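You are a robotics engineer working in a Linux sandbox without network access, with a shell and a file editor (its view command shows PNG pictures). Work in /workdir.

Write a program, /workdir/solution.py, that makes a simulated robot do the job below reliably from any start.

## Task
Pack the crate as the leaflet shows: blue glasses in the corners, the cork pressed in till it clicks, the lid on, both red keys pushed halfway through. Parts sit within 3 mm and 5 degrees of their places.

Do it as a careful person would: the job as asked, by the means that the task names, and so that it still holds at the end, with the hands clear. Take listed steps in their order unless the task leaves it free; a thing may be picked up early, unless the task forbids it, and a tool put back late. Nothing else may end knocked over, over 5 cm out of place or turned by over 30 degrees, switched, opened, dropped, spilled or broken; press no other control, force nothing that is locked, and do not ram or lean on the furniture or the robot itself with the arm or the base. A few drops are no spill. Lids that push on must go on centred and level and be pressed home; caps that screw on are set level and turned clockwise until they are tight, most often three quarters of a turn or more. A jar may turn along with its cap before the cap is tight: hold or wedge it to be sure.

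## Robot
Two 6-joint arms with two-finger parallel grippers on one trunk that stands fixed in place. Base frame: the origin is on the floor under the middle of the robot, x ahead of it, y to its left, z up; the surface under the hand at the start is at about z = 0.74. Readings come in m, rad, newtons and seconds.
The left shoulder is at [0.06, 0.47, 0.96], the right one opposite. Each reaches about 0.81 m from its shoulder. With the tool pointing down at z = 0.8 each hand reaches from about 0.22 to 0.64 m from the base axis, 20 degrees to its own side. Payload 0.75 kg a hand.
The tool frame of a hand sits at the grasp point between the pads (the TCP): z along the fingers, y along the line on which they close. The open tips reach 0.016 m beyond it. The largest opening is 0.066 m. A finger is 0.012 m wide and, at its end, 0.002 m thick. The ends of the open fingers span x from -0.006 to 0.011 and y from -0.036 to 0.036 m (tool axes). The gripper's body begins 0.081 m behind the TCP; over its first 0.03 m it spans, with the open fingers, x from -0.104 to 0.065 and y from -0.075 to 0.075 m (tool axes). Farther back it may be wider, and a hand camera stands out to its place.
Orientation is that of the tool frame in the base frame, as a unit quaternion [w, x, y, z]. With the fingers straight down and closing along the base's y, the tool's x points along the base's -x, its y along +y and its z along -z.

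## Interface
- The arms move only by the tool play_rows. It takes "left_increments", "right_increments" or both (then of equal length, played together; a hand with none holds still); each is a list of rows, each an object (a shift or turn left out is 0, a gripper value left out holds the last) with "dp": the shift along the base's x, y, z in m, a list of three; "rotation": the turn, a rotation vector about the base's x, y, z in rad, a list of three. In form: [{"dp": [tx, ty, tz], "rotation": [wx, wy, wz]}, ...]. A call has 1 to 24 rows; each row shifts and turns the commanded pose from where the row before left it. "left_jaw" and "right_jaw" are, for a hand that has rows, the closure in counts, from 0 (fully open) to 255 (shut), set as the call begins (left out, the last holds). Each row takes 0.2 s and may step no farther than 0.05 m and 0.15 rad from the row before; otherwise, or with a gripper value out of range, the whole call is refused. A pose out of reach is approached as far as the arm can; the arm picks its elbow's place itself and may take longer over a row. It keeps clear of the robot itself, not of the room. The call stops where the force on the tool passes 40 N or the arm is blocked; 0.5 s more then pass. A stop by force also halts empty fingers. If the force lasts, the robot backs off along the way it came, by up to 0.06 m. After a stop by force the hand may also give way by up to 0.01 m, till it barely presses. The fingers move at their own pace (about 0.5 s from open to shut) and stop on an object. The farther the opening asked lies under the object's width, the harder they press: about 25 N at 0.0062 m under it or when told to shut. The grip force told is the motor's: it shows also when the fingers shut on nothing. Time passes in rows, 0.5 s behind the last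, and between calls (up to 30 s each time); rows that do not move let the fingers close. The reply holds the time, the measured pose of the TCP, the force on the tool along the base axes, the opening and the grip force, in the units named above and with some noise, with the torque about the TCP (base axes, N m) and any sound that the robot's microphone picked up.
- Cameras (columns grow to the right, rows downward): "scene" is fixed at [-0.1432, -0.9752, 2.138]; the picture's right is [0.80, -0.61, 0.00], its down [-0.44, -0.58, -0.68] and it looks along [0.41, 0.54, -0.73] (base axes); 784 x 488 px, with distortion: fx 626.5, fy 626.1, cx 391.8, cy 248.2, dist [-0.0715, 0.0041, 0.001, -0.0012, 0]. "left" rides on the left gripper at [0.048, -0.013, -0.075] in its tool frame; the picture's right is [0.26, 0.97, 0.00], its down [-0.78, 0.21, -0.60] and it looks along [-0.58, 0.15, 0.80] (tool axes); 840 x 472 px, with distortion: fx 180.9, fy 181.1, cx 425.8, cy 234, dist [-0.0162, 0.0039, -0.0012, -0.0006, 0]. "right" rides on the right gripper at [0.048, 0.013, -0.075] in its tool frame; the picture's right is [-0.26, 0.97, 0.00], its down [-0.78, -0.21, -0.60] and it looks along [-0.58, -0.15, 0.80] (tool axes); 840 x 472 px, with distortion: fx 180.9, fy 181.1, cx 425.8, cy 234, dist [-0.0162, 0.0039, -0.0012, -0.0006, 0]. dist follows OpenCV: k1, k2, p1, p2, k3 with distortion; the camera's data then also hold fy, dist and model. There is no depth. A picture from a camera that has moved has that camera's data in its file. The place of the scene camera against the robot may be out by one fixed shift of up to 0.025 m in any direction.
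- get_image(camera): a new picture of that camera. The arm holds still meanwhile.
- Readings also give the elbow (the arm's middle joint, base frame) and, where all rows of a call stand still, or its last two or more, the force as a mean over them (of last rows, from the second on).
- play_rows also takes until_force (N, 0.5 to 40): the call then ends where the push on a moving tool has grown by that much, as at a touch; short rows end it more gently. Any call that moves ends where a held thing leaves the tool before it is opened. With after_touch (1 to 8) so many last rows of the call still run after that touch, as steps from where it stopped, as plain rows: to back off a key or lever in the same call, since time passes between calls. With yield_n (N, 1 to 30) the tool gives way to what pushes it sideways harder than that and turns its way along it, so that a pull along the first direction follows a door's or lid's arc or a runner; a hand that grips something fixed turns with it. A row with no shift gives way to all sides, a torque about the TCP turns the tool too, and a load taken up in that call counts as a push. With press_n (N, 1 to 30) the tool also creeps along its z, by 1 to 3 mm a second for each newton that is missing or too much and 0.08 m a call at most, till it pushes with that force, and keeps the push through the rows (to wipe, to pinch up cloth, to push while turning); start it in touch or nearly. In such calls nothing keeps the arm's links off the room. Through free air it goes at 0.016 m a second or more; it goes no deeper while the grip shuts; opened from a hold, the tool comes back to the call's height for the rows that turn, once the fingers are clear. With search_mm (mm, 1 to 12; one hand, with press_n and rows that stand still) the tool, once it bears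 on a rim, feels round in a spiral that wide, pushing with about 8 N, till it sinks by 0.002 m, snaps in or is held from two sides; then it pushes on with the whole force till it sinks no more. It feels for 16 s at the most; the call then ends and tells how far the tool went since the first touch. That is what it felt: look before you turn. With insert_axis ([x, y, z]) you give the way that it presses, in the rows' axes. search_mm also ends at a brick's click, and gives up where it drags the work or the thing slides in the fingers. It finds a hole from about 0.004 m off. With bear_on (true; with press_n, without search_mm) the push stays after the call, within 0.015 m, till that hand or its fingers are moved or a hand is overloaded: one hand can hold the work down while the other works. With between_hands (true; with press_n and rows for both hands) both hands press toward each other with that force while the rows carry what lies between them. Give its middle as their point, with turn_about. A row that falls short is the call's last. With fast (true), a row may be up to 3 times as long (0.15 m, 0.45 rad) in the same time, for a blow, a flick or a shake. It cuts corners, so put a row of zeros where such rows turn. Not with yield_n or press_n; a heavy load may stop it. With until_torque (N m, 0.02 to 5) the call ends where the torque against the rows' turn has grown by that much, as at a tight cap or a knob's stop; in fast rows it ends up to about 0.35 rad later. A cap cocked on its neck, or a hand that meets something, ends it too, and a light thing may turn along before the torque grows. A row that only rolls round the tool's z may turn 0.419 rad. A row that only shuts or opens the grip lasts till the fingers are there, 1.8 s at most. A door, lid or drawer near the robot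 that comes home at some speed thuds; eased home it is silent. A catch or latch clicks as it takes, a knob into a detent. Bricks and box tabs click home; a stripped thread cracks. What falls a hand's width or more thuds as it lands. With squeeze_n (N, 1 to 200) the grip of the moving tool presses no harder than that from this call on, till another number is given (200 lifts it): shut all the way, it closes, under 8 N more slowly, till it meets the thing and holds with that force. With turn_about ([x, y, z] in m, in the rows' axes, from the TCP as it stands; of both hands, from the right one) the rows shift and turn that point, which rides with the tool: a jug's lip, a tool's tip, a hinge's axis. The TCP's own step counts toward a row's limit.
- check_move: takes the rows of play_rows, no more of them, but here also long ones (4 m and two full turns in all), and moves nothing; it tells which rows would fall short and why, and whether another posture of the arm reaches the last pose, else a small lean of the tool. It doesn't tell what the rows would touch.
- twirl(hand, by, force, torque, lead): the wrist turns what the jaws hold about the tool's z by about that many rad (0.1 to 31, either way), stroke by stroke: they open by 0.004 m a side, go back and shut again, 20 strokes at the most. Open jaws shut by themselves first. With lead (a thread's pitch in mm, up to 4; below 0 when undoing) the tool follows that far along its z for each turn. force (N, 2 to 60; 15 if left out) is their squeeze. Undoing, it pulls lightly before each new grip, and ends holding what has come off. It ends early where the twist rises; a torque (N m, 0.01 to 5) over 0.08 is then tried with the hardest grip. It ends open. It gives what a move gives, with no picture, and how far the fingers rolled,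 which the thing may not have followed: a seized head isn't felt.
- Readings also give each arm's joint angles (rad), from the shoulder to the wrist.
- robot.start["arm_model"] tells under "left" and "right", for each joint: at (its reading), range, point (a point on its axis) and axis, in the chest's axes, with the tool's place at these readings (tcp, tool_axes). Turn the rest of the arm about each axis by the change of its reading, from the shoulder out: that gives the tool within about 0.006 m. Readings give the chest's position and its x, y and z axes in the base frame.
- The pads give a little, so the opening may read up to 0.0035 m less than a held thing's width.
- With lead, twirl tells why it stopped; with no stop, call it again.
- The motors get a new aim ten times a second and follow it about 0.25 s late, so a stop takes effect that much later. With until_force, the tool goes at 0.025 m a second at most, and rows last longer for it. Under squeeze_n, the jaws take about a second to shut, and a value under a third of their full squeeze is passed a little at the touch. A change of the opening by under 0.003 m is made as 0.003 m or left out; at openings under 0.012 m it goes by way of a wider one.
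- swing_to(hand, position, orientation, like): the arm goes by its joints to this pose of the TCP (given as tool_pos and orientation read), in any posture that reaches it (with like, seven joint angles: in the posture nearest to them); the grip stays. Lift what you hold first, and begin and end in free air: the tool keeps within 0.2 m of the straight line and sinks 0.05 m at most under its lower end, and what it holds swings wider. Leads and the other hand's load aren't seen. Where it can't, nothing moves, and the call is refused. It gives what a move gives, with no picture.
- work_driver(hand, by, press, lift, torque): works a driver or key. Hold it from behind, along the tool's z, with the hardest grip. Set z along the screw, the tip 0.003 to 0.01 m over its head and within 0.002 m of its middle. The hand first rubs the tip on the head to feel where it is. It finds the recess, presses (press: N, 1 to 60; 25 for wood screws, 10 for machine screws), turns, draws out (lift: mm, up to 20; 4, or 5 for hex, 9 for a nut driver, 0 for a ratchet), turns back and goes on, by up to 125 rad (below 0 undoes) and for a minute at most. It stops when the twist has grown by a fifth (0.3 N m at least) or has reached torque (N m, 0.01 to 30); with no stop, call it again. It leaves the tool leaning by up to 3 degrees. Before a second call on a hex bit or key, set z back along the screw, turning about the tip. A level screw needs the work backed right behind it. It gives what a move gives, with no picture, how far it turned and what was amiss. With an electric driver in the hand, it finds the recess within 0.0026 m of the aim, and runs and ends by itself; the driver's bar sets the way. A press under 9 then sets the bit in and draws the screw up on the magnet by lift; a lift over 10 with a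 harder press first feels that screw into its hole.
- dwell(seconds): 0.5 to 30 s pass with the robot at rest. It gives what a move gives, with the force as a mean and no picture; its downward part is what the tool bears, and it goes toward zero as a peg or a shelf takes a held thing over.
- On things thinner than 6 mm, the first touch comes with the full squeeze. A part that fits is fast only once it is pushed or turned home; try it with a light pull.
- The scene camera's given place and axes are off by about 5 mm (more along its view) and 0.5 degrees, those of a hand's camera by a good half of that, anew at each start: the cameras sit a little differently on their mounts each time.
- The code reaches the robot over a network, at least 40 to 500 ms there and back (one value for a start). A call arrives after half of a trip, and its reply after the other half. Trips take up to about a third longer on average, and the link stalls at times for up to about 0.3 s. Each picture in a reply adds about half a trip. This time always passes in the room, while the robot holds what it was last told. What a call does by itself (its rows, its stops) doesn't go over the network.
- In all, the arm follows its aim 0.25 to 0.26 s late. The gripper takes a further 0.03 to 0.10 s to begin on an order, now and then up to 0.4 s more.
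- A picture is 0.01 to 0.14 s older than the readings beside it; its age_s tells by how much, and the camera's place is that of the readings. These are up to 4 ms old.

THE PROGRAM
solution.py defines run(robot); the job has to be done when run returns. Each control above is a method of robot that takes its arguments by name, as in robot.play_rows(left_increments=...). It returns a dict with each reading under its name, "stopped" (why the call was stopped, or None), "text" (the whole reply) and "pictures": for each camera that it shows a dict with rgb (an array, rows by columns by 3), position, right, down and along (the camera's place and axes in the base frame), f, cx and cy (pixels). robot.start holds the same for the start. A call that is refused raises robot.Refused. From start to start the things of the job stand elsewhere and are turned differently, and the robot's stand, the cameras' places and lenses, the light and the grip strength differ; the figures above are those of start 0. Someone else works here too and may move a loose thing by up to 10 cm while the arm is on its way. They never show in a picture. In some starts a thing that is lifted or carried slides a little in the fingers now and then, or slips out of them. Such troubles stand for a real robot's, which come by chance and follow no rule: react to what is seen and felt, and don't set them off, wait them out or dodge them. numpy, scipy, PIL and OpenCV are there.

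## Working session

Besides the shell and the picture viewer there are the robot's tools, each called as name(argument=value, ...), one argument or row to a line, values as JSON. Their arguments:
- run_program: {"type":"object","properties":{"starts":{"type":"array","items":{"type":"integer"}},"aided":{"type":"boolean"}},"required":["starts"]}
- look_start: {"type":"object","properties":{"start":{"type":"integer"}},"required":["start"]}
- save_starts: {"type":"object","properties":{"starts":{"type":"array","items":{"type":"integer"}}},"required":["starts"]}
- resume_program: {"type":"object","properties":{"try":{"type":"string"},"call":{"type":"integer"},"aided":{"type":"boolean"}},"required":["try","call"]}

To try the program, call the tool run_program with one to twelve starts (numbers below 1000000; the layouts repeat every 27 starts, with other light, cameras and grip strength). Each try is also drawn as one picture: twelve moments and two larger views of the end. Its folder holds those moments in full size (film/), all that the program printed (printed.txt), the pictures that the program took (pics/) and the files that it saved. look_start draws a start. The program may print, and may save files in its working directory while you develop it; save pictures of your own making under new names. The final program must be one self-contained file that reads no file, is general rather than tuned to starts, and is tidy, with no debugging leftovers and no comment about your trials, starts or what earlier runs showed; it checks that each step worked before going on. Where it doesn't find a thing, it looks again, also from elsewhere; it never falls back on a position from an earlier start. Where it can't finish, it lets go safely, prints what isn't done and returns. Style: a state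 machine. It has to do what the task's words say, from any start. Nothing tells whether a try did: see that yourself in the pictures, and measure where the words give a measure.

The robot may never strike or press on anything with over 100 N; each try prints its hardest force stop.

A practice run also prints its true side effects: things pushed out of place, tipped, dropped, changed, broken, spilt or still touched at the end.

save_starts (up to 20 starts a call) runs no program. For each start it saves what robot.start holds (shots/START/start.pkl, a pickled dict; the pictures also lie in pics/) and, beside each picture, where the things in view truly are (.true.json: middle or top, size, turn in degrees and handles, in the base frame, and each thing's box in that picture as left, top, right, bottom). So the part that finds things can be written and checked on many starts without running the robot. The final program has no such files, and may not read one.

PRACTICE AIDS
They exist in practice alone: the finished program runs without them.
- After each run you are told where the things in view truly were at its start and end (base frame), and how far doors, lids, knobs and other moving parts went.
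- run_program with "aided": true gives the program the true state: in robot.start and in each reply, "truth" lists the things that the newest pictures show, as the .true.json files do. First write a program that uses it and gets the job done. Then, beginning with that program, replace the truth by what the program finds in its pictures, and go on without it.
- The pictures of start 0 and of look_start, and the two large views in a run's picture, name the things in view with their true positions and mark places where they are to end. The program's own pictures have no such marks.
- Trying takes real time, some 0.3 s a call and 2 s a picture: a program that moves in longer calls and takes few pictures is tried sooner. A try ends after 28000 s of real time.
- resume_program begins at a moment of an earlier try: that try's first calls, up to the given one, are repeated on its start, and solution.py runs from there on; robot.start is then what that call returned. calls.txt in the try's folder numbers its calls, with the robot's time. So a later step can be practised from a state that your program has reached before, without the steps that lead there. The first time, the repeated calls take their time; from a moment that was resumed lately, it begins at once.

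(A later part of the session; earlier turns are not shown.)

View /workdir/v/a.png

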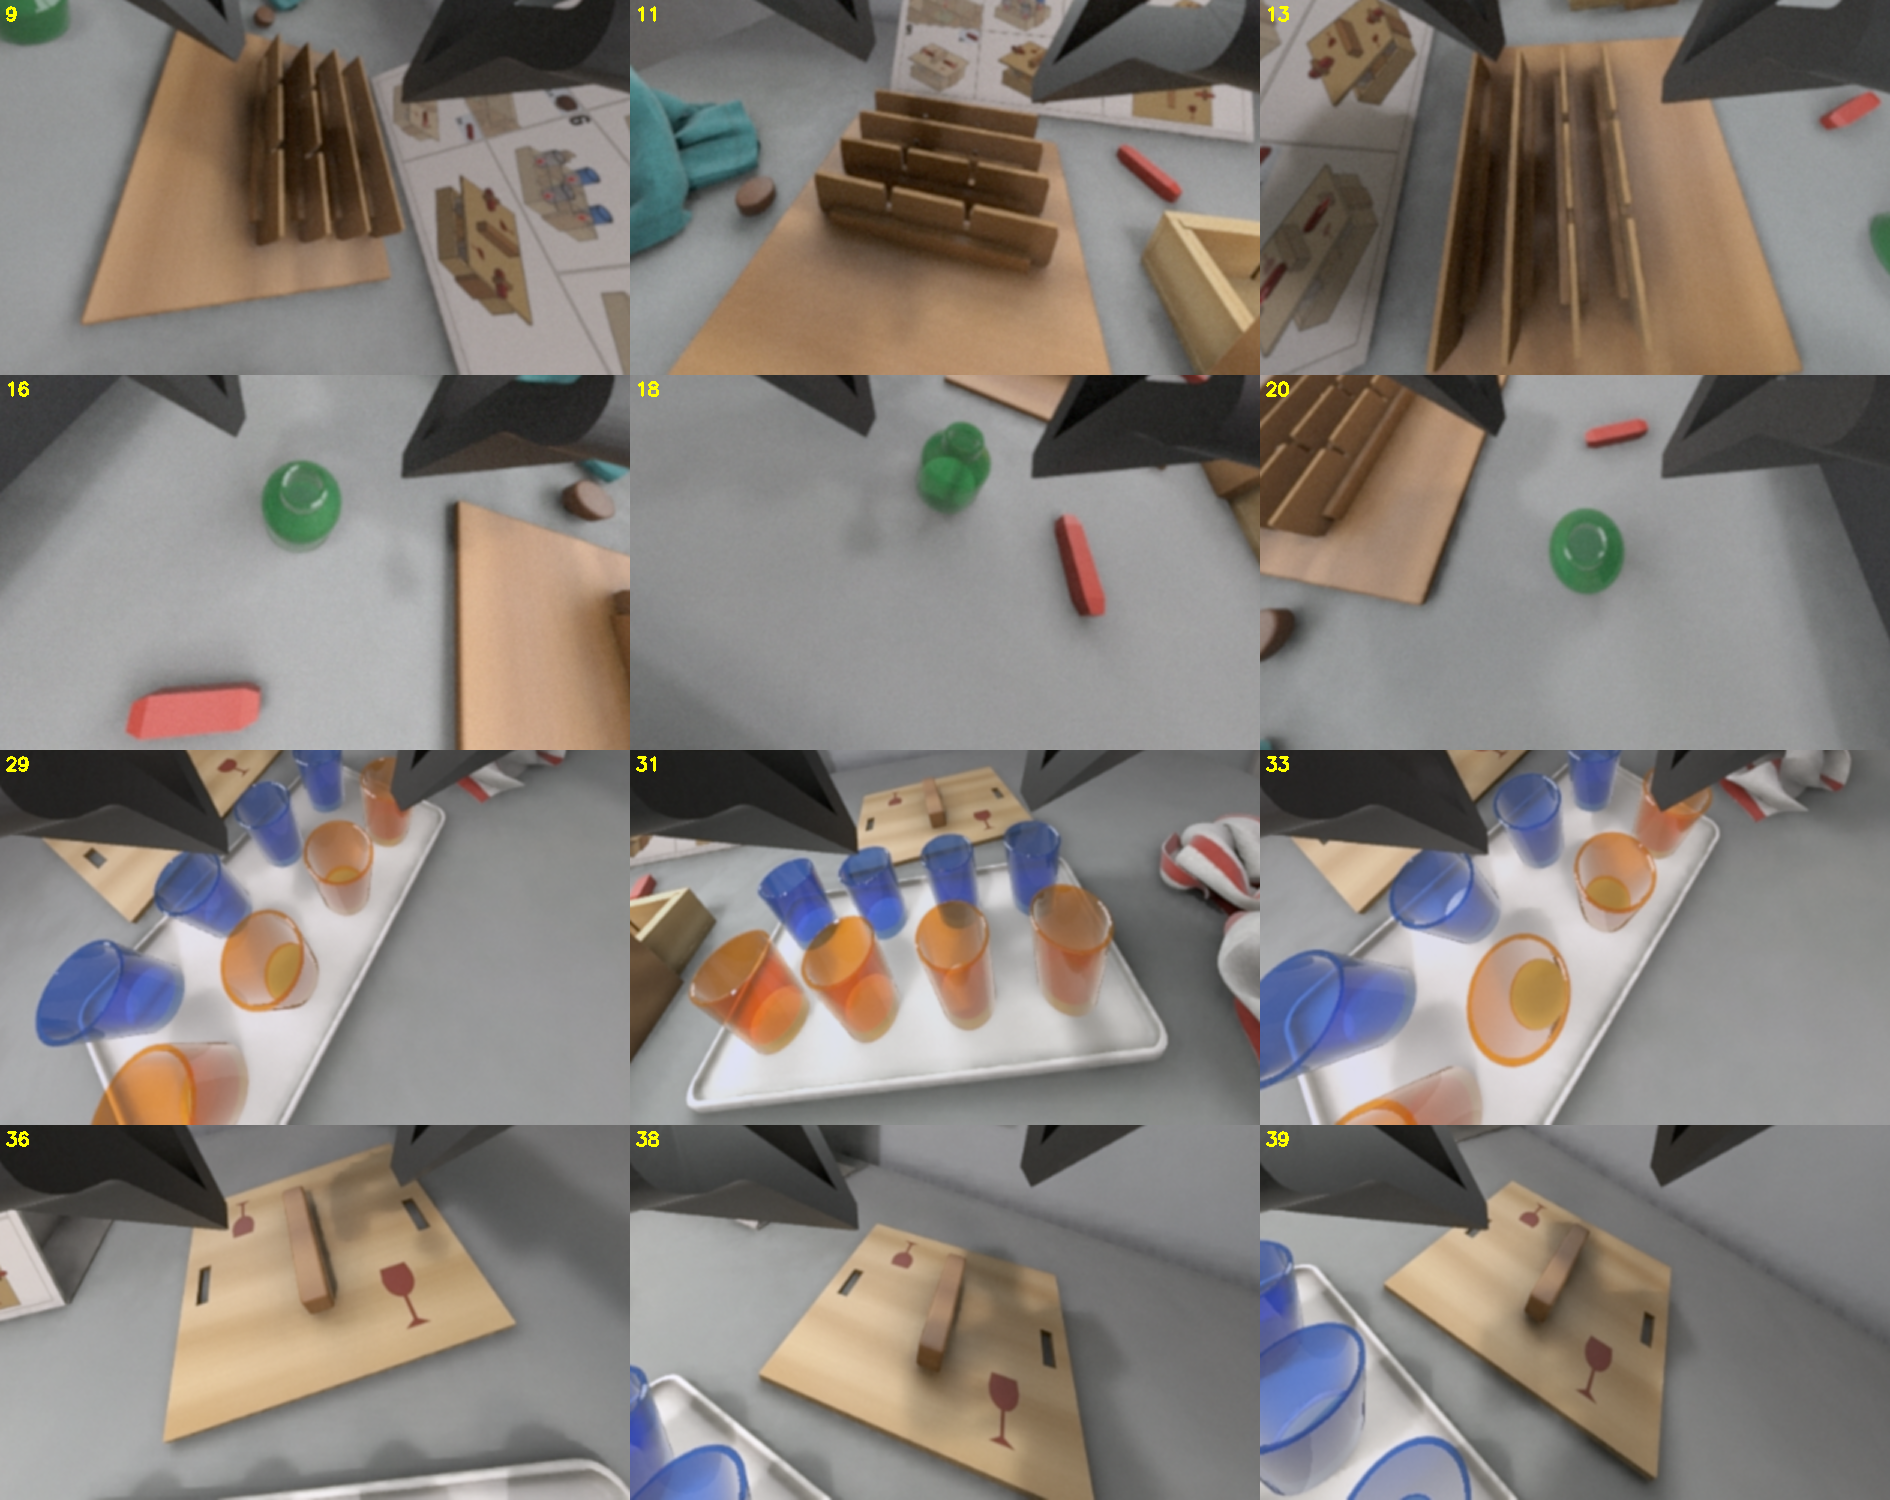

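```bash
cd /workdir; ls; ls src dev runs; wc -l src/* dev/*.py
```

```text
dev
pics
runs
shots
solution.py
src
start0
v
dev:
__pycache__
lib.py
poses1.pkl
poses2.pkl
sheet.py
t1.py
t2.py
t3.py
t4.py
t5.py
util.py
x0.py

runs:
002_start1
004_start6
005_start6
006_start1
006_start13
006_start6
007_start11
007_start15

src:
a_head.py
b_shape.py
c_view.py
   92 src/a_head.py
   48 src/b_shape.py
  199 src/c_view.py
   46 dev/lib.py
   10 dev/sheet.py
   56 dev/t1.py
    8 dev/t2.py
   26 dev/t3.py
   52 dev/t4.py
   12 dev/t5.py
   35 dev/util.py
   53 dev/x0.py
  637 total
```

```bash
cd /workdir; cat src/a_head.py src/b_shape.py src/c_view.py
```

```text
"""Packs the crate of the cordial set as its leaflet shows."""
from itertools import product

import cv2
import numpy as np
from scipy.optimize import least_squares
from scipy.spatial import ConvexHull, cKDTree
from scipy.spatial.transform import Rotation

MM = 1e-3
DEG = np.pi / 180
TABLE = 0.74
HANDS = ("left", "right")
EX, EY, EZ = np.eye(3)


class Trouble(Exception):
    """A step did not work; the state machine decides what follows."""


# ---------------------------------------------------------------- geometry


def turn(vector):
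    """Rotation matrix of a rotation vector."""
    return cv2.Rodrigues(np.asarray(vector, float))[0]


def turn_of(matrix):
    """Rotation vector of a rotation matrix."""
    return Rotation.from_matrix(matrix[:3, :3]).as_rotvec()


def frame(position=(0, 0, 0), rotation=None):
    pose = np.eye(4)
    pose[:3, 3] = position
    if rotation is not None:
        pose[:3, :3] = rotation
    return pose


def flat(x, y, z=TABLE, yaw=0.0):
    """Pose of an upright thing."""
    return frame((x, y, z), turn(yaw * EZ))


def inverse(pose):
    back = pose[:3, :3].T
    return frame(-back @ pose[:3, 3], back)


def apply(pose, points):
    return np.asarray(points) @ pose[:3, :3].T + pose[:3, 3]


def nudge(step):
    """Pose of six numbers: a shift and a rotation vector."""
    return frame(step[:3], turn(step[3:6]))


def shifted(pose, shift):
    return frame(pose[:3, 3] + shift, pose[:3, :3])


def difference(pose, other):
    """Shift and turn, in the outer axes, that lead from `other` to `pose`."""
    return np.r_[pose[:3, 3] - other[:3, 3], turn_of(pose[:3, :3] @ other[:3, :3].T)]


def stepped(pose, step):
    """The pose after a shift and a turn about its own origin, in the outer axes."""
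    return frame(pose[:3, 3] + step[:3], turn(step[3:6]) @ pose[:3, :3])


def yaw_of(pose):
    return np.arctan2(pose[1, 0], pose[0, 0])


def tilt_of(pose):
    return np.arccos(np.clip(pose[2, 2], -1, 1))


def wrap(angle, period=2 * np.pi):
    return (angle + period / 2) % period - period / 2


def unit(vector):
    return vector / np.maximum(np.linalg.norm(vector, axis=-1, keepdims=True), 1e-12)


def size(vector):
    return float(np.linalg.norm(vector))
# ---------------------------------------------------------------- shapes


def box(xs, ys, zs):
    return np.array(list(product(xs, ys, zs)), float)


def loop(points):
    return [(a, b) for a, b in zip(points, [*points[1:], points[0]])]


def rectangle(x, y, z, centre=(0, 0)):
    return [(centre[0] + a * x, centre[1] + b * y, z) for a, b in ((1, 1), (-1, 1), (-1, -1), (1, -1))]


def circle(radius, z, count=24):
    angles = np.arange(count) * 2 * np.pi / count
    return np.c_[radius * np.cos(angles), radius * np.sin(angles), np.full(count, z)]


class Shape:
    """A rigid thing, given in millimetres: convex solids, and the edges that show in a picture."""

    def __init__(self, solids, edges=()):
        self.corners = [np.array(solid, float) * MM for solid in solids]
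        faces = [np.unique(ConvexHull(c).equations.round(7), axis=0) for c in self.corners]
        most = max(len(f) for f in faces)
        self.faces = np.array([f[np.arange(most) % len(f)] for f in faces])
        self.edges = np.array(edges, float).reshape(-1, 2, 3) * MM
        self.radius = max(np.linalg.norm(c, axis=1).max() for c in self.corners)

    def outline(self, eye):
        """The edges to look for from a point of view."""
        return self.edges

    def hides(self, eye, points, margin):
        """Which of the points are out of sight behind the solids, grown by the margin."""
        normals, offsets = self.faces[..., :3], self.faces[..., 3]
        start = normals @ eye + offsets - margin
        slope = np.einsum("sfk,nk->nsf", normals, points - eye)
        crossing = -start / np.where(np.abs(slope) < 1e-12, 1e-12, slope)
        entry = np.where(slope < 0, crossing, 0).max(2).clip(0)
        leave = np.where(slope >= 0, crossing, 1).min(2).clip(max=1)
        return (entry < leave).any(1)

    def distance(self, points):
        """A lower bound of each point's distance from the solids; negative inside."""
        return (np.einsum("sfk,nk->nsf", self.faces[..., :3], points) + self.faces[..., 3]).max(2).min(1)
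# ---------------------------------------------------------------- pictures


class View:
    """A picture with its lens. `pose` is the camera's place, as well as it is known."""

    def __init__(self, data):
        self.rgb = np.asarray(data["rgb"])
        self.focal = np.array([data["f"], data.get("fy", data["f"])], float)
        self.centre = np.array([data["cx"], data["cy"]], float)
        self.lens = np.array(data.get("dist", np.zeros(5)), float)
        u, _, v = np.linalg.svd(np.array([data["right"], data["down"], data["along"]], float).T)
        self.pose = frame(data["position"], u @ v)
        self.limits = np.array(self.rgb.shape[1::-1]) - 1
        self.colour = self._balanced()
        self.screens = []
        self._fields = {}

    def _balanced(self):
        """The picture scaled so that the room's grey is neutral and 0.5 bright."""
        colour = self.rgb.astype(np.float32)
        few = colour[::6, ::6].reshape(-1, 3)
        grey = np.ones(3)
        for spread in (0.3, 0.2, 0.12):
            scaled = few / grey * grey.mean()
            top = scaled.max(1) + 1
            plain = scaled[top - scaled.min(1) < spread * top]
            if len(plain) > 50:
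                light = plain.sum(1)
                low, high = np.percentile(light, (60, 90))
                grey = plain[(light >= low) & (light <= high)].mean(0) * grey / grey.mean()
        return cv2.GaussianBlur(colour * (0.5 / grey).astype(np.float32), (0, 0), 0.6)

    def project(self, points):
        """Pixels of points given in the camera's axes."""
        depth = np.maximum(points[..., 2], 1e-4)
        x, y = (points[..., 0] / depth).clip(-4, 4), (points[..., 1] / depth).clip(-4, 4)
        k1, k2, p1, p2, k3 = self.lens
        r2 = x * x + y * y
        radial = 1 + r2 * (k1 + r2 * (k2 + r2 * k3))
        u = x * radial + 2 * p1 * x * y + p2 * (r2 + 2 * x * x)
        v = y * radial + p1 * (r2 + 2 * y * y) + 2 * p2 * x * y
        return np.stack([u, v], -1) * self.focal + self.centre

    def pixels(self, points):
        """Pixels of points given in the room's axes."""
        return self.project(apply(inverse(self.pose), points))

    def rays(self, pixels):
        """Lines of sight in the camera's axes."""
        matrix = np.array([[self.focal[0], 0, self.centre[0]], [0, self.focal[1], self.centre[1]], [0, 0, 1]])
        pixels = np.asarray(pixels, float).reshape(-1, 1, 2)
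        plain = cv2.undistortPointsIter(pixels, matrix, self.lens, None, None, (3, 30, 1e-8))[:, 0]
        return np.c_[plain, np.ones(len(plain))]

    def on_level(self, pixels, height):
        """Where lines of sight meet a level plane."""
        rays = self.rays(pixels) @ self.pose[:3, :3].T
        return self.pose[:3, 3] + rays * (height - self.pose[2, 3]) / np.minimum(rays[:, 2:], -1e-6)

    def shows(self, points, border=3):
        """Which points, in the camera's axes, lie in the picture and not behind the fingers."""
        pixels = self.project(points)
        good = (points[:, 2] > 0.01) & (pixels >= border).all(1) & (pixels <= self.limits - border).all(1)
        for shape, pose in self.screens:
            back = inverse(pose)
            good &= ~shape.hides(back[:3, 3], apply(back, points), 1.2 * MM)
        return good

    def sample(self, pixels, image=None):
        """Colours at an array of rows by columns of pixels."""
        pixels = pixels.astype(np.float32)
        image = self.colour if image is None else image
        return cv2.remap(image, pixels[..., 0], pixels[..., 1], cv2.INTER_LINEAR, borderMode=cv2.BORDER_REPLICATE)

    def grain(self, blur):
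        """The direction of the picture's edges as a doubled angle, blurred."""
        if 0 not in self._fields:
            level = self.colour.mean(2, keepdims=True) + 0.12
            dx = cv2.Sobel(self.colour, -1, 1, 0, scale=1 / 8) / level
            dy = cv2.Sobel(self.colour, -1, 0, 1, scale=1 / 8) / level
            xx, yy, xy = (dx * dx).sum(2), (dy * dy).sum(2), (dx * dy).sum(2)
            self._fields[0] = np.dstack([xx - yy, 2 * xy]) / (xx + yy + 0.05**2)[..., None]
        if blur not in self._fields:
            self._fields[blur] = cv2.GaussianBlur(self._fields[0], (0, 0), blur) * max(1.0, 0.8 * blur)
        return self._fields[blur]


class Trace:
    """Points along the visible edges of a shape in one view, and the picture's edges near them."""

    def __init__(self, view, shape, seen, others=(), spacing=5.0):
        """`seen` is the shape's pose in the camera's axes; `others` are shapes with such poses."""
        self.view, self.shape = view, shape
        eye = inverse(seen)[:3, 3]
        edges = shape.outline(eye)
        lengths = np.linalg.norm(edges[:, 1] - edges[:, 0], axis=1)
        ranges = np.linalg.norm(edges.mean(1) - eye, axis=1)
        counts = np.clip(np.round(lengths / ranges * view.focal[0] / spacing), 1, 40).astype(int)
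        index = np.repeat(np.arange(len(edges)), counts)
        share = np.concatenate([(np.arange(n) + 0.5) / n for n in counts])
        points = edges[index, 0] + share[:, None] * (edges[index, 1] - edges[index, 0])
        good = view.shows(apply(seen, points)) & ~shape.hides(eye, points, -0.25 * MM)
        for other, pose in others:
            back = inverse(pose)
            good[good] &= ~other.hides(back[:3, 3], apply(back @ seen, points[good]), 0.0)
        self.index, self.share, self.points = index[good], share[good], points[good]
        self.ahead = self.points + 0.5 * MM * unit(edges[self.index, 1] - edges[self.index, 0])
        self.count = len(self.points)

    def locate(self, seen):
        self.origin = self.view.project(apply(seen, self.points))
        self.tangent = unit(self.view.project(apply(seen, self.ahead)) - self.origin)
        self.normal = self.tangent[:, ::-1] * (1, -1)

    def scores(self, poses, blur):
        """How well the picture's edges run along the points, for many poses at once."""
        both = np.einsum("hij,nj->hni", poses[:, :3, :3], np.r_[self.points, self.ahead]) + poses[:, None, :3, 3]
        pixels = self.view.project(both.astype(np.float32))
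        origin = pixels[:, :self.count]
        along = unit(pixels[:, self.count:] - origin)
        grain = self.view.sample(origin, self.view.grain(blur))
        match = grain[..., 0] * (along[..., 1] ** 2 - along[..., 0] ** 2) - grain[..., 1] * 2 * along[..., 0] * along[..., 1]
        return (match.clip(-0.2, 0.8) * ((origin > 0) & (origin < self.view.limits)).all(2)).mean(1)

    def search(self, seen, reach):
        """Finds the steps of colour that lie across each point, within reach."""
        self.locate(seen)
        offsets = np.arange(-reach - 1.5, reach + 1.6, 0.5)
        line = self.origin[:, None] + offsets[:, None] * self.normal[:, None]
        profile = sum(self.view.sample(line + k * self.tangent[:, None]) for k in (-1.5, -0.5, 0.5, 1.5)) / 4
        slope = np.linalg.norm(profile[:, 2:] - profile[:, :-2], axis=2)
        before, here, after = slope[:, :-2], slope[:, 1:-1], slope[:, 2:]
        strength = here / (profile[:, 2:-2].mean(2) + 0.12)
        strength = np.where((here >= before) & (here > after), strength**2 / (strength**2 + 0.07**2), 0)
        spots = offsets[2:-2] + 0.25 * (before - after) / np.minimum(before - 2 * here + after, -1e-9)
        best = np.argsort(-strength, axis=1)[:, :6]
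        self.spots = np.take_along_axis(spots, best, 1).clip(-reach - 1, reach + 1)
        self.strength = np.take_along_axis(strength, best, 1)
        self.strength[self.strength < 0.08] = 0
        self.weight = np.ones(self.count)
        for a, b in cKDTree(self.origin).query_pairs(3.5):
            gap = abs((self.origin[a] - self.origin[b]) @ self.normal[a])
            if self.index[a] != self.index[b] and 0.4 < gap < 2.2 and abs(self.tangent[a] @ self.tangent[b]) > 0.9:
                self.weight[[a, b]] = 0.15

    def offsets(self, seen):
        return ((self.view.project(apply(seen, self.points)) - self.origin) * self.normal).sum(1)

    def pull(self, offsets, width):
        """For each point, how far the likely step lies from it, and how sure that is."""
        gaps = self.spots - offsets[:, None]
        odds = self.strength * np.exp(-0.5 * (gaps / width) ** 2)
        total = odds.sum(1)
        return (odds * gaps).sum(1) / (total + 1e-9), self.weight * total / (total + 0.15)


class Fit:
    """Fits numbers, each with a prior spread about zero, so that shapes lie on a picture's edges.

    `scene(x)` lists (view, shape, pose in that camera's axes, other shapes that may hide it).
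    """

    def __init__(self, scene, spread, start=None):
        self.scene, self.spread = scene, np.array(spread, float)
        self.x = np.zeros(len(self.spread)) if start is None else np.array(start, float)
        self.support, self.count, self.supports = 0.0, 0, []
        self.covariance = np.diag(self.spread**2)

    def refine(self, reaches=(6, 3)):
        for reach in reaches:
            parts = self.scene(self.x)
            traces = [Trace(view, shape, seen, others) for view, shape, seen, others in parts]
            used = [k for k, trace in enumerate(traces) if trace.count >= 3]
            if not used:
                self.support, self.count, self.supports = 0.0, 0, [0.0] * len(parts)
                return self
            for k in used:
                traces[k].search(parts[k][2], reach)

            def offsets(x):
                now = self.scene(x)
                return [traces[k].offsets(now[k][2]) for k in used]

            base = np.concatenate(offsets(self.x))
            slopes = np.array([(np.concatenate(offsets(self.x + step)) - base) * 100 for step in np.diag(self.spread) / 100]).T
            for width in np.geomspace(max(reach / 2, 0.8), max(reach / 8, 0.6), 7):
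                pulls = [traces[k].pull(offset, width) for k, offset in zip(used, offsets(self.x))]
                gaps, weights = (np.concatenate(part) for part in zip(*pulls))
                weighted = slopes.T * weights / (1.5 * width) ** 2
                normal = weighted @ slopes + np.eye(len(self.x))
                self.x = self.x + self.spread * np.linalg.solve(normal, weighted @ gaps - self.x / self.spread)
        self.covariance = np.linalg.inv(normal) * np.outer(self.spread, self.spread)
        self.supports = [0.0] * len(parts)
        for k, (_, weight) in zip(used, pulls):
            self.supports[k] = weight.sum() / traces[k].weight.sum()
        self.traces, self.count = traces, len(weights)
        self.support = weights.sum() / sum(traces[k].weight.sum() for k in used)
        return self
```

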